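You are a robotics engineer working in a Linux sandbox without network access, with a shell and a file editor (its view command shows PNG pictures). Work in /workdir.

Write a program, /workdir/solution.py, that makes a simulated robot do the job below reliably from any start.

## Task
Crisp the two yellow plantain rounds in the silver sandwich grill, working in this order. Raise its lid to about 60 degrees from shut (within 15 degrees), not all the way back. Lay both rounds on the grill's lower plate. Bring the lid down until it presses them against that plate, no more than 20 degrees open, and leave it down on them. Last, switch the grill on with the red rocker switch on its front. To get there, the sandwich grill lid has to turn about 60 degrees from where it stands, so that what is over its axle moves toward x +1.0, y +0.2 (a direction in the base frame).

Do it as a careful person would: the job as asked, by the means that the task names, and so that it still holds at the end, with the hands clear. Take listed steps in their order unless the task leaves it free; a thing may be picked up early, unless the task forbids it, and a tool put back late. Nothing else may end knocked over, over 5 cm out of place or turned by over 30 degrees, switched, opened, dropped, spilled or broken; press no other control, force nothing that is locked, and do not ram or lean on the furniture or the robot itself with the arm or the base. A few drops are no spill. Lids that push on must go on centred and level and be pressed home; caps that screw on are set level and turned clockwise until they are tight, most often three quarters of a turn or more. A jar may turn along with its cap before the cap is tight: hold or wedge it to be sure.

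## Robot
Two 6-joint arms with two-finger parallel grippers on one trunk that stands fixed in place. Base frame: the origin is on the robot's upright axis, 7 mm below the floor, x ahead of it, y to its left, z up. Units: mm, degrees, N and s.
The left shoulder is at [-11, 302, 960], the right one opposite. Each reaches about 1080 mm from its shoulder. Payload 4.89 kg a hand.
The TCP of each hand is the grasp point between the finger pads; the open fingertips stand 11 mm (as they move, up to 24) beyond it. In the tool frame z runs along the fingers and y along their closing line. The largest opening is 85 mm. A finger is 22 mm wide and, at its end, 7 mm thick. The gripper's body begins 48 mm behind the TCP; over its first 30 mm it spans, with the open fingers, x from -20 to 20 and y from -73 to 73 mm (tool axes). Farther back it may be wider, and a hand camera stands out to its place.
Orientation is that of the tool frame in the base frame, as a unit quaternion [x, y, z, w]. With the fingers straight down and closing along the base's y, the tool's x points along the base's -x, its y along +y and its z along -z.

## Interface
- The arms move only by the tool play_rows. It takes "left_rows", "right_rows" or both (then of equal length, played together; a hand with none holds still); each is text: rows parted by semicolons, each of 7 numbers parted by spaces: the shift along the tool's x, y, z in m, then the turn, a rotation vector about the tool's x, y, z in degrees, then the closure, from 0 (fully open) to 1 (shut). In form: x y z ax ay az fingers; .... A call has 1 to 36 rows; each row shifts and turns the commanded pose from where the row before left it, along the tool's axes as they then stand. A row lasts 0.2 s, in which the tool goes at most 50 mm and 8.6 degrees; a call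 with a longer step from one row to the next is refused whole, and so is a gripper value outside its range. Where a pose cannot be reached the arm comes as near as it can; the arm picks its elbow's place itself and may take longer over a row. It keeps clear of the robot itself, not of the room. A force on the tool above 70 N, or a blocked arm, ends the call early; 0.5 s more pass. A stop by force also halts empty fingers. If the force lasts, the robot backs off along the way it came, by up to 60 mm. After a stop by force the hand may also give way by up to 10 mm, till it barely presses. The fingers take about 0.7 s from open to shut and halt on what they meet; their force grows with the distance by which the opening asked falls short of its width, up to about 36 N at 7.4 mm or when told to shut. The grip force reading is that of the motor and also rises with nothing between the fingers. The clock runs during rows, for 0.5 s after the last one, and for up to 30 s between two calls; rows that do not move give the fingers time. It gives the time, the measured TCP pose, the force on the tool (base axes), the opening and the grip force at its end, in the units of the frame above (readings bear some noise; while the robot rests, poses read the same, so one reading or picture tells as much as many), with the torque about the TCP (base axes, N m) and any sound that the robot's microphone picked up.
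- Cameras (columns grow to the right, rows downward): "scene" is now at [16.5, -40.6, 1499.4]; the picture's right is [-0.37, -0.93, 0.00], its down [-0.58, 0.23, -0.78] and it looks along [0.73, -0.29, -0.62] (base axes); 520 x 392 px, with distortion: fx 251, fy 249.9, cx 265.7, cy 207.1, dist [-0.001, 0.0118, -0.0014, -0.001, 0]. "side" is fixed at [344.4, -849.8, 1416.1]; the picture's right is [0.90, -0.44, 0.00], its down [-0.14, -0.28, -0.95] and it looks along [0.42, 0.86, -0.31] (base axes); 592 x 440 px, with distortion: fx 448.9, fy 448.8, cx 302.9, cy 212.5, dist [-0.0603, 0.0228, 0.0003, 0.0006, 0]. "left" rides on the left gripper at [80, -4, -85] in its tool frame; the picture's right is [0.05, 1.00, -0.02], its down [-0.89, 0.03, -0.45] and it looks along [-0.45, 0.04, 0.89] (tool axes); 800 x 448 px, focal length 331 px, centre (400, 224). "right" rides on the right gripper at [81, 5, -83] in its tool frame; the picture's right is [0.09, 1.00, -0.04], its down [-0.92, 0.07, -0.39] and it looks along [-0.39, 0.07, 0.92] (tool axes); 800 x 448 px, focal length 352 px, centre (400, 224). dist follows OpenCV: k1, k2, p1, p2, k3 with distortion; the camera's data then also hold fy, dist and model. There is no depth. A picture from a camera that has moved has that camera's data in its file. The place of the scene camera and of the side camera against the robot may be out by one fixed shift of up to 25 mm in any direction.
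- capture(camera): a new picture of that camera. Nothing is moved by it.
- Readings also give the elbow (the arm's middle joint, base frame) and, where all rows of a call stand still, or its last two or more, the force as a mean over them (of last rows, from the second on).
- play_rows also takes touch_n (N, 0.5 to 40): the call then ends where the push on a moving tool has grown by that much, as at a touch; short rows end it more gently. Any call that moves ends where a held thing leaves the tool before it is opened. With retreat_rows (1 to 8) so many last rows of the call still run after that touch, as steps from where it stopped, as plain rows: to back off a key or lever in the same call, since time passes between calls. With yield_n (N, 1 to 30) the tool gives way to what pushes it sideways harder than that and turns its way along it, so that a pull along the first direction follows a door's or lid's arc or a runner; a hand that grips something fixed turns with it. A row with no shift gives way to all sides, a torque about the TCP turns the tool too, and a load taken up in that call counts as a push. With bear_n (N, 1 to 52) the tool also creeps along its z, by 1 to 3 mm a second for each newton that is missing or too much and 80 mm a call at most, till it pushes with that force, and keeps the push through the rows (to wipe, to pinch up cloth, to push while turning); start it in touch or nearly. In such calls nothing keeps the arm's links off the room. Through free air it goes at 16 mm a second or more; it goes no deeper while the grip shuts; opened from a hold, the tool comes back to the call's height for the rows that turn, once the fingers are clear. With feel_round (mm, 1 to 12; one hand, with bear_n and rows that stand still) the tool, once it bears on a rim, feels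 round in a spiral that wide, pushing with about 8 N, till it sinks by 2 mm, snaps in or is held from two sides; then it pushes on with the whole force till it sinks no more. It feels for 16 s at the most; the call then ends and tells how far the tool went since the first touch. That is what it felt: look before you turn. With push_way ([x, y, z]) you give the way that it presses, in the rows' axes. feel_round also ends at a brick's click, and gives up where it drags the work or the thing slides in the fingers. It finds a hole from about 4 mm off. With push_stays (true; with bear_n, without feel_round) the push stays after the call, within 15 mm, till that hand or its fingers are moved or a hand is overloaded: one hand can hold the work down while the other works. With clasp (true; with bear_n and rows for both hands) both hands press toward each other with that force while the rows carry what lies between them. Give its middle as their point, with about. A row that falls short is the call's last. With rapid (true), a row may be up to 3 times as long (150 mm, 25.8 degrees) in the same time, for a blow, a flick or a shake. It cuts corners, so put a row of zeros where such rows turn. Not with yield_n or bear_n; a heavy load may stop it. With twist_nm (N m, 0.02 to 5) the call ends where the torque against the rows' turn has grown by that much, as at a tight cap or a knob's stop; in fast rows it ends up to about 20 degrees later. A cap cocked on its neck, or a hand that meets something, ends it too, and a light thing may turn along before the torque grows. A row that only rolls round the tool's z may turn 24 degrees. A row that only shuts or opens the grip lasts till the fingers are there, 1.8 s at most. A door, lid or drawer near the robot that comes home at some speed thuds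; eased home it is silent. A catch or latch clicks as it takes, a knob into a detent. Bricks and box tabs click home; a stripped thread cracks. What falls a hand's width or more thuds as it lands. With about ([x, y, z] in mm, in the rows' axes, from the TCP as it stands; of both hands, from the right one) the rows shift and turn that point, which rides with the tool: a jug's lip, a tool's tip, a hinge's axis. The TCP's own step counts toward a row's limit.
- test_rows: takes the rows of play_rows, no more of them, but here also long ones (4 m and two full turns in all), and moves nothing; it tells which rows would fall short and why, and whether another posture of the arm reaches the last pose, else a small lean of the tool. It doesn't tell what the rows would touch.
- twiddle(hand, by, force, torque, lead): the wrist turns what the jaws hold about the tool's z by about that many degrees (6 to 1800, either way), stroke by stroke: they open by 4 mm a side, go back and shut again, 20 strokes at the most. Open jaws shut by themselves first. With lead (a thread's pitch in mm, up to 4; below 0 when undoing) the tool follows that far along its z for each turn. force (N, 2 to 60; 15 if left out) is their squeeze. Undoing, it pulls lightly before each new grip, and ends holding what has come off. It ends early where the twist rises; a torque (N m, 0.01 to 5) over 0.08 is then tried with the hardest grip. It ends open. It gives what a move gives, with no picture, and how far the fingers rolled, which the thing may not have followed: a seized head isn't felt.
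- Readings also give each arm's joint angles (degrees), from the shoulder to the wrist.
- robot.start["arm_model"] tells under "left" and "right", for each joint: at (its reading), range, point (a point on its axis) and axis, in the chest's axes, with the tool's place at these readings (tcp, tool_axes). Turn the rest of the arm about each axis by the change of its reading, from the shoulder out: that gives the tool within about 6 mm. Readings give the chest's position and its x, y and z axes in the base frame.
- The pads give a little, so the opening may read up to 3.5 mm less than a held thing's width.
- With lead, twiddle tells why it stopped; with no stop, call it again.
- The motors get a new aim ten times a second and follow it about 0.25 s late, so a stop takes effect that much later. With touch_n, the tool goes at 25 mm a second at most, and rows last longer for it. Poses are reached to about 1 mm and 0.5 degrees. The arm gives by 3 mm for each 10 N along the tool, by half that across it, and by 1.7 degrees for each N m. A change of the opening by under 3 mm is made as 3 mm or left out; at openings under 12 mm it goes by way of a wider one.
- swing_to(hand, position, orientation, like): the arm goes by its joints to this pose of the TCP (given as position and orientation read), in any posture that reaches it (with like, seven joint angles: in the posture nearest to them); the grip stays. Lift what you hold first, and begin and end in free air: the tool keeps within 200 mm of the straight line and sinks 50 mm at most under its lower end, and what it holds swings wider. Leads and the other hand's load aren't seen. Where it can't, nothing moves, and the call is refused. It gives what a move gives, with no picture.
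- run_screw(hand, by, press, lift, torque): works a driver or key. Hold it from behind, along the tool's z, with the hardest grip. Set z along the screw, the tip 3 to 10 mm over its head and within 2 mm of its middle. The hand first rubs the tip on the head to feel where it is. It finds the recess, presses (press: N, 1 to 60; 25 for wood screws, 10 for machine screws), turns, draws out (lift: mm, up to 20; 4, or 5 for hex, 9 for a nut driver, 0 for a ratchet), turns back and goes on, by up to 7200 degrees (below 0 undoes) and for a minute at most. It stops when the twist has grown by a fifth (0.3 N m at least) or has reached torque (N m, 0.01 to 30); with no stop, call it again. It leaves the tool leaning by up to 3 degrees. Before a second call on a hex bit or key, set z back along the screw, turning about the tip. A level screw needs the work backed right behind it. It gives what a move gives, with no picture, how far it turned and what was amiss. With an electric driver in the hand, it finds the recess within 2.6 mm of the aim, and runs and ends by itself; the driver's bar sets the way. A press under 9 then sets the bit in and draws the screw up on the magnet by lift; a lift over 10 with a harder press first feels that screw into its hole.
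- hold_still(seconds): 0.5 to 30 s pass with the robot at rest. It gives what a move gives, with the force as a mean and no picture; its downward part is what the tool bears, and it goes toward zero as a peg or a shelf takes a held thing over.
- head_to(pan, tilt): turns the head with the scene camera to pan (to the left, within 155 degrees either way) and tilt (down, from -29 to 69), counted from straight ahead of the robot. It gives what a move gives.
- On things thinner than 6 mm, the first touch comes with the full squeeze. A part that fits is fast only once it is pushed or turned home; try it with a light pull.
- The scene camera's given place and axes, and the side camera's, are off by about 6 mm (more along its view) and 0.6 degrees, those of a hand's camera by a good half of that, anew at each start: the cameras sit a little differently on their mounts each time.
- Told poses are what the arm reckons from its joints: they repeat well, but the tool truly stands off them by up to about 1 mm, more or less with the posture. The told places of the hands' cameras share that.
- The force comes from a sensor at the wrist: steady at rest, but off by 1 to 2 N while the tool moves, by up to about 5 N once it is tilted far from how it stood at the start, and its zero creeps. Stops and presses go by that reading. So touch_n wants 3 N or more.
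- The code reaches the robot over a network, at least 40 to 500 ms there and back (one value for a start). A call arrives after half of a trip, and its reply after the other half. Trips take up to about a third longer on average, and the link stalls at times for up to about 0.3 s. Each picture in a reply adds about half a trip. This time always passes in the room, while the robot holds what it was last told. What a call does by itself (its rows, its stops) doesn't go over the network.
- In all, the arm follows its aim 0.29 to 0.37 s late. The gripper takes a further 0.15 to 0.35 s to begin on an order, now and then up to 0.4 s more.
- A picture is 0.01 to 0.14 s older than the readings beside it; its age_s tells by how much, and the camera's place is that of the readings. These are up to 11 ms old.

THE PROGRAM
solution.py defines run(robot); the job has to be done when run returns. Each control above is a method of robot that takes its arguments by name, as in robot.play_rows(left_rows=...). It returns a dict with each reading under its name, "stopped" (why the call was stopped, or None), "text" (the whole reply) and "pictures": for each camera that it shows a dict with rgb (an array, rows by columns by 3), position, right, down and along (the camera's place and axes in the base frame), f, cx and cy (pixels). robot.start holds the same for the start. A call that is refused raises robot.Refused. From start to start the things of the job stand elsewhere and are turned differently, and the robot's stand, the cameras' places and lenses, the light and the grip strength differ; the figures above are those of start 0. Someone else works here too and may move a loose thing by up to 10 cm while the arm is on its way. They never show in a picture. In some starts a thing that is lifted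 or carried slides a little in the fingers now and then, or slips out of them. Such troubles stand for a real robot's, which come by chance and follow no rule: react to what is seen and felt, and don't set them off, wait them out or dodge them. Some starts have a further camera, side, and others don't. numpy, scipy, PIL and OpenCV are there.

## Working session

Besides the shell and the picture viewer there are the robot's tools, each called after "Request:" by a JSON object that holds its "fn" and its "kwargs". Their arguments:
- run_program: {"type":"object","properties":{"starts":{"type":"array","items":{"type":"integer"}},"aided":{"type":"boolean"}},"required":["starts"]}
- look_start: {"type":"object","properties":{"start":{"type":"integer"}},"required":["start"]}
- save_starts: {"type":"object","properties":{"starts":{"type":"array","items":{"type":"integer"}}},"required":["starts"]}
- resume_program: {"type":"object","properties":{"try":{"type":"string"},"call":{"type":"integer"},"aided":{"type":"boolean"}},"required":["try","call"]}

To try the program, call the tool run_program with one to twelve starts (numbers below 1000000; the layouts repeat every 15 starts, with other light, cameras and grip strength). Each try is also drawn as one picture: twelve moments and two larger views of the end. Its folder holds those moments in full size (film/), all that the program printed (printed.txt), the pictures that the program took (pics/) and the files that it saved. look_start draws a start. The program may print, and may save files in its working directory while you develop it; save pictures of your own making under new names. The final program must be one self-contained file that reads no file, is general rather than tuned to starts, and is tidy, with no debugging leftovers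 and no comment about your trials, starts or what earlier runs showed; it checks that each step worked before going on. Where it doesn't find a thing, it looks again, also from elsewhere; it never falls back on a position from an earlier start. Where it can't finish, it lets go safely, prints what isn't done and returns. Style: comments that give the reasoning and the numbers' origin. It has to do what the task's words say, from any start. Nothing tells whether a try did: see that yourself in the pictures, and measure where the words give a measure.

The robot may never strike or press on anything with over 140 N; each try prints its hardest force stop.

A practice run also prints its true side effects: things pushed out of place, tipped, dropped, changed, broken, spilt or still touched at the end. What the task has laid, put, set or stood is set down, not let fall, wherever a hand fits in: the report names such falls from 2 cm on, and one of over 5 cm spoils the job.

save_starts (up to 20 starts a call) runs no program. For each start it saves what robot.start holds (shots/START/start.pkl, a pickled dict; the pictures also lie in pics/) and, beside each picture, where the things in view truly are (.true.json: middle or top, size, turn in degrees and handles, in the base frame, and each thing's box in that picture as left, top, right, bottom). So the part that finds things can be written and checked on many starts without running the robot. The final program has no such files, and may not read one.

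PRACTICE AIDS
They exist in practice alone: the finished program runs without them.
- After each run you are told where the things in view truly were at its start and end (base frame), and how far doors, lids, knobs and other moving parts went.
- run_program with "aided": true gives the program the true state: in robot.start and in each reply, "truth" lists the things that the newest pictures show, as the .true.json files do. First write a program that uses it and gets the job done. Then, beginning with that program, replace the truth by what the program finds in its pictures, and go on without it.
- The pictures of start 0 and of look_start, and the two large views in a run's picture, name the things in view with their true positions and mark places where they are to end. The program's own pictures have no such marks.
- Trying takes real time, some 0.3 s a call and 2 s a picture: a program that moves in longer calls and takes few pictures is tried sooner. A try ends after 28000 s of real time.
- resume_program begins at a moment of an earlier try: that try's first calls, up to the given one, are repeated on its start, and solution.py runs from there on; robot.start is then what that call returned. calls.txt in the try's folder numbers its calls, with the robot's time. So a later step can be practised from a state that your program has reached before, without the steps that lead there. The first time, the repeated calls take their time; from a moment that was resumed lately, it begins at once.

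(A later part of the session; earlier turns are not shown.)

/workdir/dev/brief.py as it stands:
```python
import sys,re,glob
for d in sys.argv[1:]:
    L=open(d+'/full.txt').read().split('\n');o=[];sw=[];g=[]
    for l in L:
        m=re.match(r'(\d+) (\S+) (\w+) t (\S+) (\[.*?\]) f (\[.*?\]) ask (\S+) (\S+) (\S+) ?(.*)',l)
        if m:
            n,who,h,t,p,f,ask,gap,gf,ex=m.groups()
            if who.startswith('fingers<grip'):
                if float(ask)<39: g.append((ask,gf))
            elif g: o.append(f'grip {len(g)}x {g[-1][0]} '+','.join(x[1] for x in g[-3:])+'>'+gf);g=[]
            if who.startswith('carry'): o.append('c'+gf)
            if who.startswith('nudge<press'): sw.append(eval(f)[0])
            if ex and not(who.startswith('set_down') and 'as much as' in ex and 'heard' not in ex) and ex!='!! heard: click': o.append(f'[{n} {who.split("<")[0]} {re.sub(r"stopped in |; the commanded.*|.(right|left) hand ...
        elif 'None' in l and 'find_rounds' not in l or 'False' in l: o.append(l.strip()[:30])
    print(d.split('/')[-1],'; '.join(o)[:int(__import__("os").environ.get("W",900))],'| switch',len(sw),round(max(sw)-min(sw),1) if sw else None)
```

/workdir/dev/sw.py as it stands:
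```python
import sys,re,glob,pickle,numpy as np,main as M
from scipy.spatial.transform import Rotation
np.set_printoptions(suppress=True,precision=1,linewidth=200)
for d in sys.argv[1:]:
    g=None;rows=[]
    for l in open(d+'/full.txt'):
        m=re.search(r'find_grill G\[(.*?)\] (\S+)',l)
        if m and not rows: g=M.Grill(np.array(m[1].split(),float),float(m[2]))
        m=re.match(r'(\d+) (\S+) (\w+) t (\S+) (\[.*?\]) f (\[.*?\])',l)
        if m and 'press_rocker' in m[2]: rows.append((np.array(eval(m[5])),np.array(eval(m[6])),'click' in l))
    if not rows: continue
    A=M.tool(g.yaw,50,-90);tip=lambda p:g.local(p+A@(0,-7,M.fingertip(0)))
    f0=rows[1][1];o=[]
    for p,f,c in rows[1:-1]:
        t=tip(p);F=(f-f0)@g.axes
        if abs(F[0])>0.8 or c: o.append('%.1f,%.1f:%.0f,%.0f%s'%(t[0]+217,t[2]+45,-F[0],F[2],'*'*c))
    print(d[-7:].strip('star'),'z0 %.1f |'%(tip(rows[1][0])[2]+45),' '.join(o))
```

Request:
{"fn": "run_program", "kwargs": {"starts": [1500,1501,1502,1503,1504,1505,1507,1508,1510,1512,1513,1514]}}

```text
start 1500: the program ran to its end; ended at 150 s after 88 calls; force stops 0; side effects: none; picture: runs/021_start1500/film.png
truly, at the start (base frame, mm): sandwich grill lid middle [853.0, -76.0, 1009.0], turned to -0.0 degrees (shut 0.0, open 100.0); fried plantain round middle [703.0, -337.0, 930.0], turned -4.0 degrees; fried plantain round middle [648.0, 21.0, 930.0], turned -90.0 degrees; sandwich grill switch middle [771.0, -177.0, 948.0], turned to -7.0 degrees (shut -7.0, open 7.0); front right burner grate middle [511.0, 275.0, 931.0], turned -86.0 degrees; front right burner cap middle [511.0, 274.0, 929.0], turned -86.0 degrees
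truly, at the end (base frame, mm): sandwich grill lid middle [855.0, -76.0, 1020.0], turned to 5.7 degrees (shut 0.0, open 100.0); fried plantain round middle [849.0, -112.0, 990.0], turned 34.0 degrees; fried plantain round middle [837.0, -47.0, 990.0], turned -82.0 degrees; sandwich grill switch middle [771.0, -177.0, 947.0], turned to 7.0 degrees (shut -7.0, open 7.0); front right burner grate middle [511.0, 275.0, 931.0], turned -86.0 degrees; front right burner cap middle [511.0, 274.0, 929.0], turned -86.0 degrees; front right burner knob middle [356.0, 213.0, 843.0], turned to 0.0 degrees (shut 0.0, open 190.0); back right burner knob middle [347.0, 300.0, 843.0], turned to 0.0 degrees (shut 0.0, open 190.0)
truly, parts that move: sandwich grill lid turns from 0 (shut) to 100 (open) degrees: -0 at the start, -0 to 59.8 on the way, 5.7 at the end; sandwich grill switch turns from -7 (shut) to 7 (open) degrees: -7 at the start, -7 to 7 on the way, 7 at the end; front right burner knob turns from 0 (shut) to 190 (open) degrees: 0 at the start, 0 to 0 on the way, 0 at the end; back right burner knob turns from 0 (shut) to 190 (open) degrees: 0 at the start, 0 to 0 on the way, 0 at the end; coffee maker switch turns from -7 (shut) to 7 (open) degrees: -7 at the start, -7 to -7 on the way, -7 at the end; coffee maker lid turns from 0 (shut) to 100 (open) degrees: -0 at the start, -0 to -0 on the way, -0 at the end; microwave door turns from 0 (shut) to 100 (open) degrees: 0 at the start, 0 to 0 on the way, 0 at the end
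Done: the lid lies on both rounds at 6 degrees, the lamp is lit.

start 1501: the program ran to its end; ended at 171 s after 105 calls; force stops 0; side effects: none; picture: runs/021_start1501/film.png
truly, at the start (base frame, mm): sandwich grill lid middle [873.0, -200.0, 995.0], turned to -0.0 degrees (shut 0.0, open 100.0); fried plantain round middle [524.0, -381.0, 916.0], turned -39.0 degrees; fried plantain round middle [637.0, -306.0, 916.0], turned 127.0 degrees; sandwich grill switch middle [782.0, -293.0, 933.0], turned to -7.0 degrees (shut -7.0, open 7.0); front right burner grate middle [552.0, 181.0, 917.0], turned -90.0 degrees; front right burner cap middle [552.0, 181.0, 915.0], turned -90.0 degrees
truly, at the end (base frame, mm): sandwich grill lid middle [875.0, -200.0, 1006.0], turned to 5.5 degrees (shut 0.0, open 100.0); fried plantain round middle [860.0, -172.0, 976.0], turned -4.0 degrees; sandwich grill plate top [880.0, -199.0, 963.0], turned -85.0 degrees; fried plantain round middle [866.0, -236.0, 976.0], turned 156.0 degrees; sandwich grill switch middle [782.0, -293.0, 933.0], turned to 7.0 degrees (shut -7.0, open 7.0); front right burner grate middle [552.0, 181.0, 917.0], turned -90.0 degrees; front right burner cap middle [552.0, 181.0, 915.0], turned -90.0 degrees; back right burner knob middle [401.0, 218.0, 829.0], turned to 0.0 degrees (shut 0.0, open 190.0); front right burner knob middle [402.0, 131.0, 829.0], turned to 0.0 degrees (shut 0.0, open 190.0)
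truly, parts that move: sandwich grill lid turns from 0 (shut) to 100 (open) degrees: -0 at the start, -0 to 59.8 on the way, 5.5 at the end; sandwich grill switch turns from -7 (shut) to 7 (open) degrees: -7 at the start, -7 to 7 on the way, 7 at the end; back right burner knob turns from 0 (shut) to 190 (open) degrees: 0 at the start, 0 to 0 on the way, 0 at the end; front right burner knob turns from 0 (shut) to 190 (open) degrees: 0 at the start, 0 to 0 on the way, 0 at the end; coffee maker switch turns from -7 (shut) to 7 (open) degrees: -7 at the start, -7 to -7 on the way, -7 at the end; coffee maker lid turns from 0 (shut) to 100 (open) degrees: -0 at the start, -0 to -0 on the way, -0 at the end
Done: the lid lies on both rounds at 6 degrees, the lamp is lit.

start 1502: the program ran to its end; ended at 166 s after 104 calls; force stops 0; side effects: none; picture: runs/021_start1502/film.png
truly, at the start (base frame, mm): sandwich grill lid middle [832.0, -137.0, 1002.0], turned to -0.0 degrees (shut 0.0, open 100.0); fried plantain round middle [473.0, -222.0, 923.0], turned 31.0 degrees; fried plantain round middle [494.0, -381.0, 923.0], turned 156.0 degrees; sandwich grill switch middle [743.0, -232.0, 940.0], turned to -7.0 degrees (shut -7.0, open 7.0); front right burner grate middle [503.0, 226.0, 924.0], turned -89.0 degrees; front right burner cap middle [503.0, 226.0, 922.0], turned -89.0 degrees
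truly, at the end (base frame, mm): sandwich grill lid middle [834.0, -137.0, 1013.0], turned to 5.6 degrees (shut 0.0, open 100.0); fried plantain round middle [818.0, -110.0, 983.0], turned 56.0 degrees; sandwich grill plate top [839.0, -136.0, 970.0], turned -84.0 degrees; fried plantain round middle [827.0, -174.0, 983.0], turned -167.0 degrees; sandwich grill switch middle [743.0, -232.0, 940.0], turned to 7.0 degrees (shut -7.0, open 7.0); front right burner grate middle [503.0, 226.0, 924.0], turned -89.0 degrees; front right burner cap middle [503.0, 226.0, 922.0], turned -89.0 degrees; front right burner knob middle [354.0, 184.0, 836.0], turned to 0.0 degrees (shut 0.0, open 190.0); back right burner knob middle [351.0, 271.0, 836.0], turned to 0.0 degrees (shut 0.0, open 190.0)
truly, parts that move: sandwich grill lid turns from 0 (shut) to 100 (open) degrees: -0 at the start, -0 to 59.8 on the way, 5.6 at the end; sandwich grill switch turns from -7 (shut) to 7 (open) degrees: -7 at the start, -7 to 7 on the way, 7 at the end; front right burner knob turns from 0 (shut) to 190 (open) degrees: 0 at the start, 0 to 0 on the way, 0 at the end; back right burner knob turns from 0 (shut) to 190 (open) degrees: 0 at the start, 0 to 0 on the way, 0 at the end; coffee maker switch turns from -7 (shut) to 7 (open) degrees: -7 at the start, -7 to -7 on the way, -7 at the end; coffee maker lid turns from 0 (shut) to 100 (open) degrees: -0 at the start, -0 to -0 on the way, -0 at the end
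Done: the lid lies on both rounds at 5 degrees, the lamp is lit.

start 1503: the program ran to its end; ended at 204 s after 100 calls; force stops 0; side effects: none; picture: runs/021_start1503/film.png
truly, at the start (base frame, mm): sandwich grill lid middle [830.0, -136.0, 1011.0], turned to -0.0 degrees (shut 0.0, open 100.0); fried plantain round middle [597.0, -528.0, 933.0], turned 54.0 degrees; fried plantain round middle [611.0, -155.0, 933.0], turned 99.0 degrees; sandwich grill switch middle [744.0, -234.0, 950.0], turned to -7.0 degrees (shut -7.0, open 7.0)
truly, at the end (base frame, mm): sandwich grill lid middle [832.0, -135.0, 1022.0], turned to 5.6 degrees (shut 0.0, open 100.0); fried plantain round middle [815.0, -107.0, 993.0], turned 108.0 degrees; sandwich grill plate top [837.0, -135.0, 980.0], turned -82.0 degrees; fried plantain round middle [824.0, -171.0, 993.0], turned 122.0 degrees; sandwich grill switch middle [744.0, -234.0, 950.0], turned to 7.0 degrees (shut -7.0, open 7.0); front right burner grate middle [490.0, 216.0, 933.0], turned -83.0 degrees; front right burner cap middle [490.0, 216.0, 932.0], turned -83.0 degrees; front right burner knob middle [341.0, 168.0, 846.0], turned to 0.0 degrees (shut 0.0, open 190.0); back right burner knob middle [334.0, 255.0, 846.0], turned to 0.0 degrees (shut 0.0, open 190.0)
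truly, parts that move: sandwich grill lid turns from 0 (shut) to 100 (open) degrees: -0 at the start, -0 to 59.8 on the way, 5.6 at the end; sandwich grill switch turns from -7 (shut) to 7 (open) degrees: -7 at the start, -7 to 7 on the way, 7 at the end; front right burner knob turns from 0 (shut) to 190 (open) degrees: 0 at the start, 0 to 0 on the way, 0 at the end; back right burner knob turns from 0 (shut) to 190 (open) degrees: 0 at the start, 0 to 0 on the way, 0 at the end; coffee maker switch turns from -7 (shut) to 7 (open) degrees: -7 at the start, -7 to -7 on the way, -7 at the end; coffee maker lid turns from 0 (shut) to 100 (open) degrees: -0 at the start, -0 to -0 on the way, -0 at the end; microwave door turns from 0 (shut) to 100 (open) degrees: 0 at the start, 0 to 0 on the way, 0 at the end; left hot plate knob turns from 0 (shut) to 180 (open) degrees: 0 at the start, 0 to 0 on the way, 0 at the end
Done: the lid lies on both rounds at 6 degrees, the lamp is lit.

start 1504: the program ran to its end; ended at 222 s after 123 calls; force stops 0; side effects: none; picture: runs/021_start1504/film.png
truly, at the start (base frame, mm): sandwich grill lid middle [850.0, -135.0, 1003.0], turned to -0.0 degrees (shut 0.0, open 100.0); fried plantain round middle [642.0, -188.0, 925.0], turned 27.0 degrees; fried plantain round middle [506.0, -401.0, 925.0], turned 124.0 degrees; sandwich grill switch middle [763.0, -232.0, 942.0], turned to -7.0 degrees (shut -7.0, open 7.0)
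truly, at the end (base frame, mm): sandwich grill lid middle [852.0, -135.0, 1014.0], turned to 5.4 degrees (shut 0.0, open 100.0); fried plantain round middle [836.0, -106.0, 984.0], turned 49.0 degrees; sandwich grill plate top [857.0, -134.0, 972.0], turned -83.0 degrees; fried plantain round middle [843.0, -171.0, 984.0], turned 178.0 degrees; sandwich grill switch middle [763.0, -232.0, 941.0], turned to 7.0 degrees (shut -7.0, open 7.0); front right burner grate middle [517.0, 229.0, 925.0], turned -82.0 degrees; front right burner cap middle [517.0, 229.0, 924.0], turned -82.0 degrees; front right burner knob middle [366.0, 177.0, 838.0], turned to 0.0 degrees (shut 0.0, open 190.0); back right burner knob middle [361.0, 264.0, 838.0], turned to 0.0 degrees (shut 0.0, open 190.0)
truly, parts that move: sandwich grill lid turns from 0 (shut) to 100 (open) degrees: -0 at the start, -0 to 60 on the way, 5.4 at the end; sandwich grill switch turns from -7 (shut) to 7 (open) degrees: -7 at the start, -7 to 7 on the way, 7 at the end; front right burner knob turns from 0 (shut) to 190 (open) degrees: 0 at the start, 0 to 0 on the way, 0 at the end; back right burner knob turns from 0 (shut) to 190 (open) degrees: 0 at the start, 0 to 0 on the way, 0 at the end; coffee maker switch turns from -7 (shut) to 7 (open) degrees: -7 at the start, -7 to -7 on the way, -7 at the end; coffee maker lid turns from 0 (shut) to 100 (open) degrees: -0 at the start, -0 to -0 on the way, -0 at the end
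Done: the lid lies on both rounds at 5 degrees, the lamp is lit.

start 1505: the program ran to its end; ended at 163 s after 101 calls; force stops 0; side effects: none; picture: runs/021_start1505/film.png
truly, at the start (base frame, mm): sandwich grill lid middle [820.0, -78.0, 1005.0], turned to -0.0 degrees (shut 0.0, open 100.0); fried plantain round middle [677.0, -245.0, 926.0], turned -63.0 degrees; fried plantain round middle [552.0, 24.0, 926.0], turned 24.0 degrees; sandwich grill switch middle [740.0, -181.0, 943.0], turned to -7.0 degrees (shut -7.0, open 7.0); front right burner grate middle [468.0, 261.0, 927.0], turned -83.0 degrees; front right burner cap middle [468.0, 261.0, 925.0], turned -83.0 degrees
truly, at the end (base frame, mm): sandwich grill lid middle [822.0, -78.0, 1016.0], turned to 5.6 degrees (shut 0.0, open 100.0); fried plantain round middle [817.0, -114.0, 986.0], turned -32.0 degrees; sandwich grill plate top [827.0, -77.0, 973.0], turned -79.0 degrees; fried plantain round middle [804.0, -51.0, 986.0], turned 28.0 degrees; sandwich grill switch middle [740.0, -181.0, 943.0], turned to 7.0 degrees (shut -7.0, open 7.0); front right burner grate middle [468.0, 261.0, 927.0], turned -83.0 degrees; front right burner cap middle [468.0, 261.0, 925.0], turned -83.0 degrees; front right burner knob middle [317.0, 201.0, 839.0], turned to 0.0 degrees (shut 0.0, open 190.0); back right burner knob middle [306.0, 287.0, 839.0], turned to 0.0 degrees (shut 0.0, open 190.0); back right burner grate middle [703.0, 280.0, 927.0], turned -82.0 degrees; back right burner cap middle [703.0, 280.0, 925.0], turned 98.0 degrees
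truly, parts that move: sandwich grill lid turns from 0 (shut) to 100 (open) degrees: -0 at the start, -0 to 59.7 on the way, 5.6 at the end; sandwich grill switch turns from -7 (shut) to 7 (open) degrees: -7 at the start, -7 to 7 on the way, 7 at the end; front right burner knob turns from 0 (shut) to 190 (open) degrees: 0 at the start, 0 to 0 on the way, 0 at the end; back right burner knob turns from 0 (shut) to 190 (open) degrees: 0 at the start, 0 to 0 on the way, 0 at the end; coffee maker switch turns from -7 (shut) to 7 (open) degrees: -7 at the start, -7 to -7 on the way, -7 at the end; coffee maker lid turns from 0 (shut) to 100 (open) degrees: -0 at the start, -0 to -0 on the way, -0 at the end; microwave door turns from 0 (shut) to 100 (open) degrees: 0 at the start, 0 to 0 on the way, 0 at the end
Done: the lid lies on both rounds at 6 degrees, the lamp is lit.

start 1507: the program ran to its end; ended at 177 s after 99 calls; force stops 0; side effects: none; picture: runs/021_start1507/film.png
truly, at the start (base frame, mm): sandwich grill lid middle [860.0, -157.0, 1006.0], turned to -0.0 degrees (shut 0.0, open 100.0); fried plantain round middle [489.0, -271.0, 928.0], turned 170.0 degrees; fried plantain round middle [595.0, -1.0, 928.0], turned -28.0 degrees; sandwich grill switch middle [766.0, -247.0, 945.0], turned to -7.0 degrees (shut -7.0, open 7.0); front right burner grate middle [559.0, 228.0, 928.0], turned -91.0 degrees; front right burner cap middle [559.0, 228.0, 927.0], turned -91.0 degrees
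truly, at the end (base frame, mm): sandwich grill lid middle [862.0, -157.0, 1018.0], turned to 5.6 degrees (shut 0.0, open 100.0); fried plantain round middle [849.0, -129.0, 988.0], turned -171.0 degrees; fried plantain round middle [852.0, -194.0, 988.0], turned -27.0 degrees; sandwich grill switch middle [766.0, -247.0, 945.0], turned to 7.0 degrees (shut -7.0, open 7.0); front right burner grate middle [559.0, 228.0, 928.0], turned -91.0 degrees; front right burner cap middle [559.0, 228.0, 927.0], turned -91.0 degrees; front right burner knob middle [401.0, 190.0, 841.0], turned to 0.0 degrees (shut 0.0, open 190.0); back right burner knob middle [402.0, 277.0, 841.0], turned to 0.0 degrees (shut 0.0, open 190.0)
truly, parts that move: sandwich grill lid turns from 0 (shut) to 100 (open) degrees: -0 at the start, -0 to 60 on the way, 5.6 at the end; sandwich grill switch turns from -7 (shut) to 7 (open) degrees: -7 at the start, -7 to 7 on the way, 7 at the end; front right burner knob turns from 0 (shut) to 190 (open) degrees: 0 at the start, 0 to 0 on the way, 0 at the end; back right burner knob turns from 0 (shut) to 190 (open) degrees: 0 at the start, 0 to 0 on the way, 0 at the end; coffee maker switch turns from -7 (shut) to 7 (open) degrees: -7 at the start, -7 to -7 on the way, -7 at the end; coffee maker lid turns from 0 (shut) to 100 (open) degrees: -0 at the start, -0 to -0 on the way, -0 at the end
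Done: the lid lies on both rounds at 6 degrees, the lamp is lit.

start 1508: the program ran to its end; ended at 168 s after 98 calls; force stops 0; side effects: none; picture: runs/021_start1508/film.png
truly, at the start (base frame, mm): sandwich grill lid middle [851.0, -112.0, 1007.0], turned to -0.0 degrees (shut 0.0, open 100.0); fried plantain round middle [635.0, -559.0, 928.0], turned 13.0 degrees; fried plantain round middle [587.0, -368.0, 928.0], turned 145.0 degrees; sandwich grill switch middle [768.0, -213.0, 945.0], turned to -7.0 degrees (shut -7.0, open 7.0); front right burner grate middle [505.0, 231.0, 929.0], turned -82.0 degrees; front right burner cap middle [505.0, 231.0, 927.0], turned -82.0 degrees; hood light switch middle [681.0, 162.0, 1622.0], turned to -7.0 degrees (shut -7.0, open 7.0)
truly, at the end (base frame, mm): sandwich grill lid middle [853.0, -112.0, 1018.0], turned to 5.7 degrees (shut 0.0, open 100.0); fried plantain round middle [851.0, -147.0, 988.0], turned 57.0 degrees; sandwich grill plate top [858.0, -111.0, 975.0], turned -80.0 degrees; fried plantain round middle [837.0, -86.0, 988.0], turned -176.0 degrees; sandwich grill switch middle [768.0, -213.0, 945.0], turned to 7.0 degrees (shut -7.0, open 7.0); front right burner grate middle [505.0, 231.0, 929.0], turned -82.0 degrees; front right burner cap middle [505.0, 231.0, 927.0], turned -82.0 degrees; front right burner knob middle [354.0, 177.0, 841.0], turned to 0.0 degrees (shut 0.0, open 190.0); back right burner knob middle [345.0, 264.0, 841.0], turned to 0.0 degrees (shut 0.0, open 190.0)
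truly, parts that move: sandwich grill lid turns from 0 (shut) to 100 (open) degrees: -0 at the start, -0 to 60.1 on the way, 5.7 at the end; sandwich grill switch turns from -7 (shut) to 7 (open) degrees: -7 at the start, -7 to 7 on the way, 7 at the end; hood light switch turns from -7 (shut) to 7 (open) degrees: -7 at the start, -7 to -7 on the way, -7 at the end; front right burner knob turns from 0 (shut) to 190 (open) degrees: 0 at the start, 0 to 0 on the way, 0 at the end; back right burner knob turns from 0 (shut) to 190 (open) degrees: 0 at the start, 0 to 0 on the way, 0 at the end; coffee maker switch turns from -7 (shut) to 7 (open) degrees: -7 at the start, -7 to -7 on the way, -7 at the end; coffee maker lid turns from 0 (shut) to 100 (open) degrees: -0 at the start, -0 to -0 on the way, -0 at the end; microwave door turns from 0 (shut) to 100 (open) degrees: 0 at the start, 0 to 0 on the way, 0 at the end
Done: the lid lies on both rounds at 6 degrees, the lamp is lit.

start 1510: the program ran to its end; ended at 199 s after 97 calls; force stops 0; side effects: none; picture: runs/021_start1510/film.png
truly, at the start (base frame, mm): sandwich grill lid middle [822.0, -126.0, 1005.0], turned to -0.0 degrees (shut 0.0, open 100.0); fried plantain round middle [448.0, -419.0, 926.0], turned 2.0 degrees; fried plantain round middle [580.0, -245.0, 926.0], turned 138.0 degrees; sandwich grill switch middle [732.0, -220.0, 943.0], turned to -7.0 degrees (shut -7.0, open 7.0)
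truly, at the end (base frame, mm): sandwich grill lid middle [824.0, -126.0, 1016.0], turned to 5.6 degrees (shut 0.0, open 100.0); fried plantain round middle [810.0, -96.0, 986.0], turned 43.0 degrees; sandwich grill plate top [829.0, -125.0, 973.0], turned -85.0 degrees; fried plantain round middle [817.0, -163.0, 986.0], turned 160.0 degrees; sandwich grill switch middle [732.0, -220.0, 943.0], turned to 7.0 degrees (shut -7.0, open 7.0); front right burner grate middle [497.0, 253.0, 927.0], turned -87.0 degrees; front right burner cap middle [497.0, 252.0, 925.0], turned -87.0 degrees; front right burner knob middle [348.0, 201.0, 839.0], turned to 0.0 degrees (shut 0.0, open 190.0); back right burner knob middle [346.0, 288.0, 839.0], turned to 0.0 degrees (shut 0.0, open 190.0)
truly, parts that move: sandwich grill lid turns from 0 (shut) to 100 (open) degrees: -0 at the start, -0 to 59.7 on the way, 5.6 at the end; sandwich grill switch turns from -7 (shut) to 7 (open) degrees: -7 at the start, -7 to 7 on the way, 7 at the end; front right burner knob turns from 0 (shut) to 190 (open) degrees: 0 at the start, 0 to 0 on the way, 0 at the end; back right burner knob turns from 0 (shut) to 190 (open) degrees: 0 at the start, 0 to 0 on the way, 0 at the end; coffee maker switch turns from -7 (shut) to 7 (open) degrees: -7 at the start, -7 to -7 on the way, -7 at the end; coffee maker lid turns from 0 (shut) to 100 (open) degrees: -0 at the start, -0 to -0 on the way, -0 at the end
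Done: the lid lies on both rounds at 6 degrees, the lamp is lit.

start 1512: the program ran to its end; ended at 168 s after 90 calls; force stops 0; side effects: none; picture: runs/021_start1512/film.png
truly, at the start (base frame, mm): sandwich grill lid middle [808.0, -213.0, 1004.0], turned to -0.0 degrees (shut 0.0, open 100.0); fried plantain round middle [561.0, -356.0, 926.0], turned -32.0 degrees; fried plantain round middle [583.0, -193.0, 926.0], turned -72.0 degrees; sandwich grill switch middle [710.0, -299.0, 943.0], turned to -7.0 degrees (shut -7.0, open 7.0)
truly, at the end (base frame, mm): sandwich grill lid middle [810.0, -213.0, 1015.0], turned to 5.6 degrees (shut 0.0, open 100.0); fried plantain round middle [797.0, -181.0, 986.0], turned -2.0 degrees; sandwich grill plate top [815.0, -213.0, 973.0], turned -89.0 degrees; fried plantain round middle [798.0, -248.0, 986.0], turned -64.0 degrees; sandwich grill switch middle [710.0, -299.0, 943.0], turned to 7.0 degrees (shut -7.0, open 7.0); front right burner grate middle [524.0, 184.0, 926.0], turned -94.0 degrees; front right burner cap middle [524.0, 184.0, 925.0], turned -94.0 degrees; back right burner knob middle [369.0, 240.0, 839.0], turned to 0.0 degrees (shut 0.0, open 190.0); front right burner knob middle [364.0, 153.0, 839.0], turned to 0.0 degrees (shut 0.0, open 190.0)
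truly, parts that move: sandwich grill lid turns from 0 (shut) to 100 (open) degrees: -0 at the start, -0 to 60 on the way, 5.6 at the end; sandwich grill switch turns from -7 (shut) to 7 (open) degrees: -7 at the start, -7 to 7 on the way, 7 at the end; back right burner knob turns from 0 (shut) to 190 (open) degrees: 0 at the start, 0 to 0 on the way, 0 at the end; front right burner knob turns from 0 (shut) to 190 (open) degrees: 0 at the start, 0 to 0 on the way, 0 at the end; coffee maker switch turns from -7 (shut) to 7 (open) degrees: -7 at the start, -7 to -7 on the way, -7 at the end; coffee maker lid turns from 0 (shut) to 100 (open) degrees: -0 at the start, -0 to -0 on the way, -0 at the end
Done: the lid lies on both rounds at 5 degrees, the lamp is lit.

start 1513: the program ran to its end; ended at 157 s after 98 calls; force stops 0; side effects: none; picture: runs/021_start1513/film.png
truly, at the start (base frame, mm): sandwich grill lid middle [803.0, -148.0, 998.0], turned to -0.0 degrees (shut 0.0, open 100.0); fried plantain round middle [613.0, -312.0, 919.0], turned -92.0 degrees; fried plantain round middle [523.0, -297.0, 919.0], turned 116.0 degrees; sandwich grill switch middle [718.0, -247.0, 936.0], turned to -7.0 degrees (shut -7.0, open 7.0); front right burner grate middle [466.0, 201.0, 920.0], turned -84.0 degrees; front right burner cap middle [466.0, 201.0, 918.0], turned -84.0 degrees
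truly, at the end (base frame, mm): sandwich grill lid middle [805.0, -148.0, 1009.0], turned to 5.6 degrees (shut 0.0, open 100.0); fried plantain round middle [797.0, -184.0, 979.0], turned -59.0 degrees; sandwich grill plate top [810.0, -147.0, 966.0], turned -82.0 degrees; fried plantain round middle [788.0, -120.0, 979.0], turned 144.0 degrees; sandwich grill switch middle [718.0, -247.0, 936.0], turned to 7.0 degrees (shut -7.0, open 7.0); front right burner grate middle [466.0, 201.0, 920.0], turned -84.0 degrees; front right burner cap middle [466.0, 201.0, 918.0], turned -84.0 degrees; front right burner knob middle [313.0, 154.0, 832.0], turned to 0.0 degrees (shut 0.0, open 190.0); back right burner knob middle [307.0, 241.0, 832.0], turned to 0.0 degrees (shut 0.0, open 190.0); back right burner grate middle [701.0, 229.0, 920.0], turned -88.0 degrees; back right burner cap middle [701.0, 228.0, 918.0], turned -88.0 degrees
truly, parts that move: sandwich grill lid turns from 0 (shut) to 100 (open) degrees: -0 at the start, -0 to 60.2 on the way, 5.6 at the end; sandwich grill switch turns from -7 (shut) to 7 (open) degrees: -7 at the start, -7 to 7 on the way, 7 at the end; front right burner knob turns from 0 (shut) to 190 (open) degrees: 0 at the start, 0 to 0 on the way, 0 at the end; back right burner knob turns from 0 (shut) to 190 (open) degrees: 0 at the start, 0 to 0 on the way, 0 at the end; coffee maker switch turns from -7 (shut) to 7 (open) degrees: -7 at the start, -7 to -7 on the way, -7 at the end; coffee maker lid turns from 0 (shut) to 100 (open) degrees: -0 at the start, -0 to -0 on the way, -0 at the end
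Done: the lid lies on both rounds at 5 degrees, the lamp is lit.

start 1514: the program ran to its end; ended at 178 s after 103 calls; force stops 0; side effects: none; picture: runs/021_start1514/film.png
truly, at the start (base frame, mm): sandwich grill lid middle [883.0, -144.0, 994.0], turned to -0.0 degrees (shut 0.0, open 100.0); fried plantain round middle [748.0, -554.0, 916.0], turned 117.0 degrees; fried plantain round middle [718.0, -401.0, 916.0], turned -8.0 degrees; sandwich grill switch middle [799.0, -243.0, 933.0], turned to -7.0 degrees (shut -7.0, open 7.0)
truly, at the end (base frame, mm): sandwich grill lid middle [885.0, -143.0, 1005.0], turned to 5.7 degrees (shut 0.0, open 100.0); fried plantain round middle [879.0, -177.0, 976.0], turned 173.0 degrees; sandwich grill plate top [890.0, -143.0, 963.0], turned -81.0 degrees; fried plantain round middle [869.0, -115.0, 976.0], turned 35.0 degrees; sandwich grill switch middle [799.0, -243.0, 933.0], turned to 7.0 degrees (shut -7.0, open 7.0); front right burner grate middle [532.0, 214.0, 916.0], turned -97.0 degrees; front right burner cap middle [532.0, 214.0, 915.0], turned -97.0 degrees; back right burner knob middle [382.0, 239.0, 829.0], turned to 0.0 degrees (shut 0.0, open 190.0); front right burner knob middle [389.0, 153.0, 829.0], turned to 0.0 degrees (shut 0.0, open 190.0)
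truly, parts that move: sandwich grill lid turns from 0 (shut) to 100 (open) degrees: -0 at the start, -0 to 59.9 on the way, 5.7 at the end; sandwich grill switch turns from -7 (shut) to 7 (open) degrees: -7 at the start, -7 to 7 on the way, 7 at the end; back right burner knob turns from 0 (shut) to 190 (open) degrees: 0 at the start, 0 to 0 on the way, 0 at the end; front right burner knob turns from 0 (shut) to 190 (open) degrees: 0 at the start, 0 to 0 on the way, 0 at the end; coffee maker switch turns from -7 (shut) to 7 (open) degrees: -7 at the start, -7 to -7 on the way, -7 at the end; coffee maker lid turns from 0 (shut) to 100 (open) degrees: -0 at the start, -0 to -0 on the way, -0 at the end; microwave door turns from 0 (shut) to 100 (open) degrees: 0 at the start, 0 to 0 on the way, 0 at the end; left hot plate knob turns from 0 (shut) to 180 (open) degrees: 0 at the start, 0 to 0 on the way, 0 at the end
Done: the lid lies on both rounds at 6 degrees, the lamp is lit.
```

```bash
cd /workdir/dev && python3 sw.py ../runs/021*; python3 brief.py ../runs/021*; grep -v "fingers<grip" ../runs/021_start1504/full.txt | sed -n 18,75p | cut -c1-170
```

```text
1500 z0 -7.1 | 0.9,-8.1:2,-0 1.0,-8.1:3,-0 2.4,-8.1:4,-1*
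1501 z0 -7.2 | -0.0,-6.8:2,1 0.4,-6.9:5,2 0.4,-7.1:5,3 1.7,-8.7:6,2*
1502 z0 -6.8 | 1.4,-7.9:2,1 1.6,-8.3:4,2 3.1,-9.1:4,1*
1503 z0 -7.4 | 1.3,-7.4:1,0 1.5,-7.8:3,1 3.2,-9.4:3,-0*
1504 z0 -7.0 | 0.9,-7.0:2,0 1.1,-7.0:3,2 1.4,-7.2:5,4 1.6,-7.5:8,5 2.8,-10.1:8,3*
1505 z0 -7.1 | 0.6,-7.6:2,0 1.2,-7.8:4,-0 2.5,-8.2:4,0*
1507 z0 -6.9 | 0.5,-7.7:2,-0 0.8,-7.7:4,-0 1.4,-7.7:7,-1 2.4,-8.9:8,-1*
1508 z0 -7.9 | 0.2,-6.9:1,-0 0.4,-7.2:3,1 0.9,-7.4:6,2 1.1,-7.4:7,4 2.0,-9.0:7,3*
1510 z0 -7.4 | 0.7,-7.9:1,2 0.7,-8.0:3,1 1.1,-8.1:5,1 2.2,-8.6:5,-0*
1512 z0 -7.0 | 1.1,-8.0:2,-1 1.3,-8.0:3,-1 1.6,-8.0:6,-1 2.0,-8.2:7,1 2.7,-8.8:8,-1*
1513 z0 -7.2 | 1.3,-8.3:2,1 2.8,-9.6:-0,1*
1514 z0 -5.8 | 1.6,-8.3:2,1 2.1,-8.4:4,1 2.3,-8.6:6,3 2.4,-8.6:6,3 3.8,-9.7:7,2*
021_start1500 grip 7x 35.1 0.9,0.6,1.4>1.9; c1.1; grip 6x 35.3 0.1,0.9,1.3>1.0; c1.3 | switch 5 3.7
021_start1501 grip 9x 34.3 1.3,0.8,1.8>1.5; c2.2; grip 12x 34.4 0.5,0.5,1.8>1.6; c1.8 | switch 6 6.2
021_start1502 grip 8x 35.1 0.2,1.1,0.9>1.2; c0.8; grip 8x 34.9 0.7,0.6,2.0>1.8; c1.6 | switch 6 4.2
021_start1503 grip 11x 34.1 1.0,0.6,1.5>1.5; c1.6; grip 8x 34.5 0.3,1.2,1.2>0.8; c0.5 | switch 5 2.4
021_start1504 grip 8x 35.0 0.5,0.5,0.6>0.0; = find_held_round None (0.1s); grip 7x 35.2 1.0,0.6,1.0>1.3; c0.7; grip 9x 34.8 0.3,0.5,1.0>1.2; c1.3 | switch 7 8.3
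021_start1505 grip 6x 35.3 0.5,0.3,1.3>1.3; c1.2; grip 9x 34.3 0.0,0.7,1.3>0.7; c1.0 | switch 5 4.4
021_start1507 grip 11x 34.6 0.9,0.8,0.9>0.9; c0.6; grip 7x 34.9 0.2,0.5,1.1>0.7; c1.2 | switch 6 8.5
021_start1508 grip 4x 35.5 0.0,0.0,1.4>1.4; c0.5; grip 9x 35.0 0.1,0.3,1.3>1.7; c1.5 | switch 6 7.4
021_start1510 grip 8x 35.0 0.2,0.4,1.4>1.7; c0.9; grip 9x 34.8 0.1,0.4,1.0>1.2; c0.9 | switch 6 5.7
021_start1512 grip 7x 35.0 0.8,0.8,1.9>0.9; c1.5; grip 7x 35.0 0.2,0.4,1.0>0.2; c0.1; = find_held_round None (0.2s) | switch 7 8.9
021_start1513 grip 10x 34.2 0.3,0.8,2.1>2.1; c1.8; grip 8x 34.5 0.1,1.0,1.2>1.3; c0.9 | switch 5 2.0
021_start1514 grip 8x 35.1 0.5,0.3,1.1>0.6; c1.6; grip 11x 34.4 0.3,0.0,1.9>1.9; c1.2 | switch 8 6.9
11 swing_fork<raise_lid left t 29.2 [841.3, -115.5, 1211.6] f [-1.7, 0.0, -3.0] ask 28.0 27.9 0.5 
12 lid_is_at<raise_lid capture left
      = lid_angle 60.0 (0.0s)
13 search_counter<lay_rounds right t 30.8 [399.7, -299.8, 1281.0] f [0.6, 0.6, 1.2] ask 85.0 85.2 0.0 
14 search_counter<lay_rounds capture right
      = find_rounds [R[ 507.4 -401.8  925.5] 1.0 0.172, R[ 643.6 -187.8  925.5] 1.003 0.235] (0.2s)
15 pick<lay_rounds right t 33.9 [500.0, -402.3, 1050.3] f [1.4, 1.0, 1.6] ask 65.0 65.3 0.0 
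16 pick<lay_rounds capture right
      = find_rounds [R[ 642.4 -187.9  925.5] 1.001 0.171, R[ 506.8 -401.7  925.5] 0.996 0.234] (0.2s)
17 pick<lay_rounds right t 35.8 [498.6, -401.7, 984.9] f [1.7, 1.0, 1.8] ask 65.0 65.3 0.0 
18 pick<lay_rounds capture right
      = find_rounds [R[ 507.1 -401.7  925.5] 0.998 0.208, R[ 643.8 -186.6  925.5] 1.003 0.215] (0.2s)
19 pick<lay_rounds right t 39.7 [499.4, -401.4, 940.6] f [1.4, 1.2, 1.5] ask 65.0 65.3 0.0 
35 pick<lay_rounds right t 64.5 [479.0, -403.2, 975.6] f [1.6, 1.0, 1.2] ask 35.0 35.6 0.0 
36 see_held<pick capture right
      = find_held_round None (0.1s)
37 back_out<lay_rounds right t 66.6 [478.8, -402.7, 1021.1] f [1.0, 1.2, 1.3] ask 35.0 35.6 0.0 
38 look_at_plate<lay_rounds right t 69.3 [737.6, -213.3, 1072.6] f [1.4, 0.4, 0.4] ask 85.0 85.2 0.0 
39 look_at_plate<lay_rounds capture right
      = find_rounds [] (0.0s)
40 search_counter<lay_rounds right t 72.9 [399.2, -300.6, 1277.9] f [0.7, 0.3, 0.6] ask 85.0 85.2 0.0 
41 search_counter<lay_rounds capture right
      = find_rounds [R[ 498.7 -402.8  925.5] 1.002 0.199, R[ 643.3 -187.9  925.5] 0.999 0.27] (0.3s)
42 pick<lay_rounds right t 76.3 [636.1, -192.2, 1050.2] f [1.5, 0.6, 1.5] ask 65.0 65.3 0.0 
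43 pick<lay_rounds capture right
      = find_rounds [R[ 642.9 -188.   925.5] 1.003 0.225] (0.1s)
44 pick<lay_rounds right t 78.2 [636.2, -191.0, 985.6] f [1.7, 0.5, 1.0] ask 65.0 65.3 0.0 
45 pick<lay_rounds capture right
      = find_rounds [R[ 642.7 -188.1  925.5] 0.997 0.205] (0.1s)
46 pick<lay_rounds right t 82.1 [636.1, -191.0, 940.8] f [1.8, 0.9, 0.8] ask 65.0 65.3 0.0 
60 pick<lay_rounds right t 103.1 [617.1, -198.6, 975.0] f [1.6, 0.2, 0.0] ask 35.2 35.2 1.3 
61 see_held<pick capture right
      = find_held_round R[ 624.  -195.5  959.6] 0.978 0.38 (0.2s)
62 carry<lay_rounds right t 107.2 [830.3, -111.0, 1017.0] f [1.3, -0.4, 0.3] ask 35.2 35.2 0.7 
63 see_held<carry capture right
      = find_held_round R[ 835.9 -106.  1001.4] 0.986 0.368 (0.2s)
64 set_down<lay_rounds right t 111.7 [830.5, -111.0, 1000.3] f [2.1, 0.5, 1.4] ask 35.2 35.2 1.6 
65 fingers<set_down right t 113.4 [830.4, -111.0, 999.9] f [2.0, 0.2, 0.5] ask 55.0 55.2 0.1 
66 back_out<lay_rounds right t 115.7 [673.3, -218.4, 1044.7] f [2.5, -0.1, 0.0] ask 55.0 55.2 0.1 
67 look_at_plate<lay_rounds right t 117.7 [738.3, -214.0, 1072.6] f [2.0, 0.2, 0.4] ask 85.0 85.2 0.0 
68 look_at_plate<lay_rounds capture right
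      = find_rounds [R[ 835.4 -105.6  985.5] 1.007 0.165] (0.1s)
69 search_counter<lay_rounds right t 121.3 [399.6, -298.0, 1280.3] f [0.5, 0.9, 1.1] ask 85.0 85.2 0.0 
70 search_counter<lay_rounds capture right
      = find_rounds [R[ 498.9 -402.7  925.5] 1.002 0.202, R[ 836.8 -104.7  985.5] 1.041 0.244] (0.2s)
71 pick<lay_rounds right t 124.3 [491.3, -400.5, 1051.2] f [1.0, 1.3, 1.8] ask 65.0 65.3 0.2 
72 pick<lay_rounds capture right
      = find_rounds [R[ 498.3 -402.7  925.5] 1.0 0.234] (0.1s)
73 pick<lay_rounds right t 126.2 [491.8, -400.6, 985.5] f [1.1, 0.8, 1.9] ask 65.0 65.3 0.1 
74 pick<lay_rounds capture right
      = find_rounds [R[ 498.1 -402.7  925.5] 0.998 0.229] (0.1s)
75 pick<lay_rounds right t 130.2 [491.3, -400.9, 940.6] f [0.6, 1.4, 1.7] ask 65.0 65.3 0.1 
93 pick<lay_rounds right t 157.2 [471.8, -395.1, 974.2] f [1.3, 1.3, 0.9] ask 34.8 35.2 1.2 
94 see_held<pick capture right
      = find_held_round R[ 479.  -397.3  957.2] 0.958 0.389 (0.2s)
95 carry<lay_rounds right t 162.7 [838.0, -176.0, 1017.8] f [1.5, 0.3, -0.4] ask 34.8 35.2 1.3 
96 see_held<carry capture right
      = find_held_round R[ 843.4 -170.9 1001.8] 0.991 0.371 (0.2s)
```

```bash
cd /workdir/dev && grep -B22 -A12 "find_held_round None" ../runs/021_start1512/full.txt | cut -c1-150; grep "fingers<grip" ../runs/021_start1504/full.txt | head -15 | cut -d' ' -f1,5,13-
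```

```text
46 pick<lay_rounds right t 84.5 [576.7, -197.9, 986.9] f [-0.3, 1.2, 0.1] ask 65.0 65.2 0.1 
47 pick<lay_rounds capture right
      = find_rounds [R[ 583.  -194.3  926.8] 0.993 0.242, R[ 804.7 -180.7  986.8] 1.025 0.315] (0.2s)
48 pick<lay_rounds right t 88.4 [575.8, -197.1, 942.0] f [-0.7, 0.6, 0.4] ask 65.0 65.2 0.0 
49 fingers<grip right t 90.0 [575.8, -197.2, 942.0] f [-0.5, 0.9, 0.3] ask 36.4 36.0 0.1 
50 fingers<grip right t 91.5 [575.7, -197.1, 942.0] f [-0.6, 0.8, 0.4] ask 42.4 42.0 0.0 
51 fingers<grip right t 93.0 [575.7, -197.1, 942.1] f [-0.5, 0.8, 0.3] ask 36.1 36.0 0.1 
52 fingers<grip right t 94.6 [575.7, -197.1, 942.0] f [-0.1, 0.8, 0.4] ask 42.4 42.0 0.0 
53 fingers<grip right t 96.1 [575.7, -197.1, 942.1] f [-0.3, 1.0, 0.4] ask 35.8 36.0 0.0 
54 fingers<grip right t 97.5 [575.6, -197.1, 942.1] f [-0.2, 1.4, 0.4] ask 42.4 42.0 0.1 
55 fingers<grip right t 99.0 [575.6, -197.0, 942.1] f [-0.6, 1.0, 0.9] ask 35.5 35.2 0.6 
56 fingers<grip right t 100.5 [575.5, -197.0, 942.1] f [-0.1, 0.9, 0.3] ask 42.4 42.0 0.1 
57 fingers<grip right t 102.1 [575.5, -197.0, 942.1] f [-0.5, 0.9, -0.1] ask 35.3 35.6 0.2 
58 fingers<grip right t 103.6 [575.5, -197.0, 942.1] f [-0.3, 0.8, 0.3] ask 42.4 42.4 0.0 
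59 fingers<grip right t 105.2 [576.3, -197.4, 942.1] f [-0.6, 0.7, 0.4] ask 35.2 35.6 0.4 
60 fingers<grip right t 106.7 [576.3, -197.4, 942.2] f [-0.5, 0.9, 0.6] ask 42.4 42.4 0.0 
61 fingers<grip right t 108.0 [576.2, -197.4, 942.1] f [-0.7, 0.9, 0.0] ask 35.0 35.6 1.0 
62 pick<lay_rounds right t 109.8 [557.3, -204.7, 975.3] f [-0.1, 1.0, -0.3] ask 35.0 35.6 0.2 
63 see_held<pick capture right
      = find_held_round R[ 564.3 -202.   959.6] 0.969 0.565 (0.1s)
64 carry<lay_rounds right t 114.2 [791.4, -254.9, 1018.7] f [-0.4, 0.7, 0.5] ask 35.0 35.6 0.1 
65 see_held<carry capture right
      = find_held_round None (0.2s)
66 back_out<lay_rounds right t 117.0 [623.7, -278.2, 1048.4] f [0.1, 0.2, 0.1] ask 35.0 35.6 0.2 
67 look_at_plate<lay_rounds right t 119.0 [687.7, -280.9, 1073.6] f [-1.2, 0.3, -0.3] ask 85.0 85.2 0.0 
68 look_at_plate<lay_rounds capture right
      = find_rounds [R[ 796.7 -183.3  986.8] 1.008 0.174, R[ 797.4 -249.9  986.8] 1.002 0.257] (0.1s)
69 back_out<lay_rounds right t 121.1 [624.6, -282.1, 1073.9] f [-0.1, 0.6, 0.4] ask 85.0 85.2 0.1 
70 lay_rounds<<module> right t 123.7 [400.3, -301.9, 1281.2] f [0.9, 0.1, -0.6] ask 85.0 85.2 0.0 
71 swing_fork<leave_lid left t 129.5 [716.9, -204.1, 1089.0] f [1.5, 3.8, -3.4] ask 85.0 83.2 0.8 
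72 swing_fork<leave_lid left t 135.0 [706.0, -203.9, 1026.7] f [2.6, 2.3, 1.3] ask 85.0 83.2 2.0 
73 nudge<leave_lid left t 137.0 [667.7, -203.7, 1050.4] f [2.9, 2.6, -3.1] ask 85.0 82.8 0.1 
74 leave_lid<lower_lid left t 141.5 [398.9, 198.7, 1250.2] f [1.0, 0.7, -1.4] ask 85.0 82.8 0.1 
75 front_view<close_in right t 144.0 [622.1, -217.8, 1077.8] f [-0.6, 0.4, 0.4] ask 85.0 85.2 0.1 
76 front_view<close_in capture right
20 41.5 ask 36.5 36.4 0.1 
21 43.0 ask 42.5 42.4 0.0 
22 44.5 ask 36.2 36.4 0.0 
23 46.0 ask 42.5 42.4 0.1 
24 47.5 ask 35.9 36.4 0.0 
25 48.9 ask 42.5 42.4 0.0 
26 50.4 ask 35.6 35.6 0.8 
27 51.9 ask 42.5 42.4 0.0 
28 53.4 ask 35.5 35.6 0.4 
29 55.3 ask 42.5 42.4 0.0 
30 56.9 ask 35.3 35.6 0.5 
31 58.2 ask 42.5 42.4 0.1 
32 59.7 ask 35.2 35.6 0.5 
33 61.0 ask 42.5 42.4 0.1 
34 62.5 ask 35.0 35.6 0.6 
```

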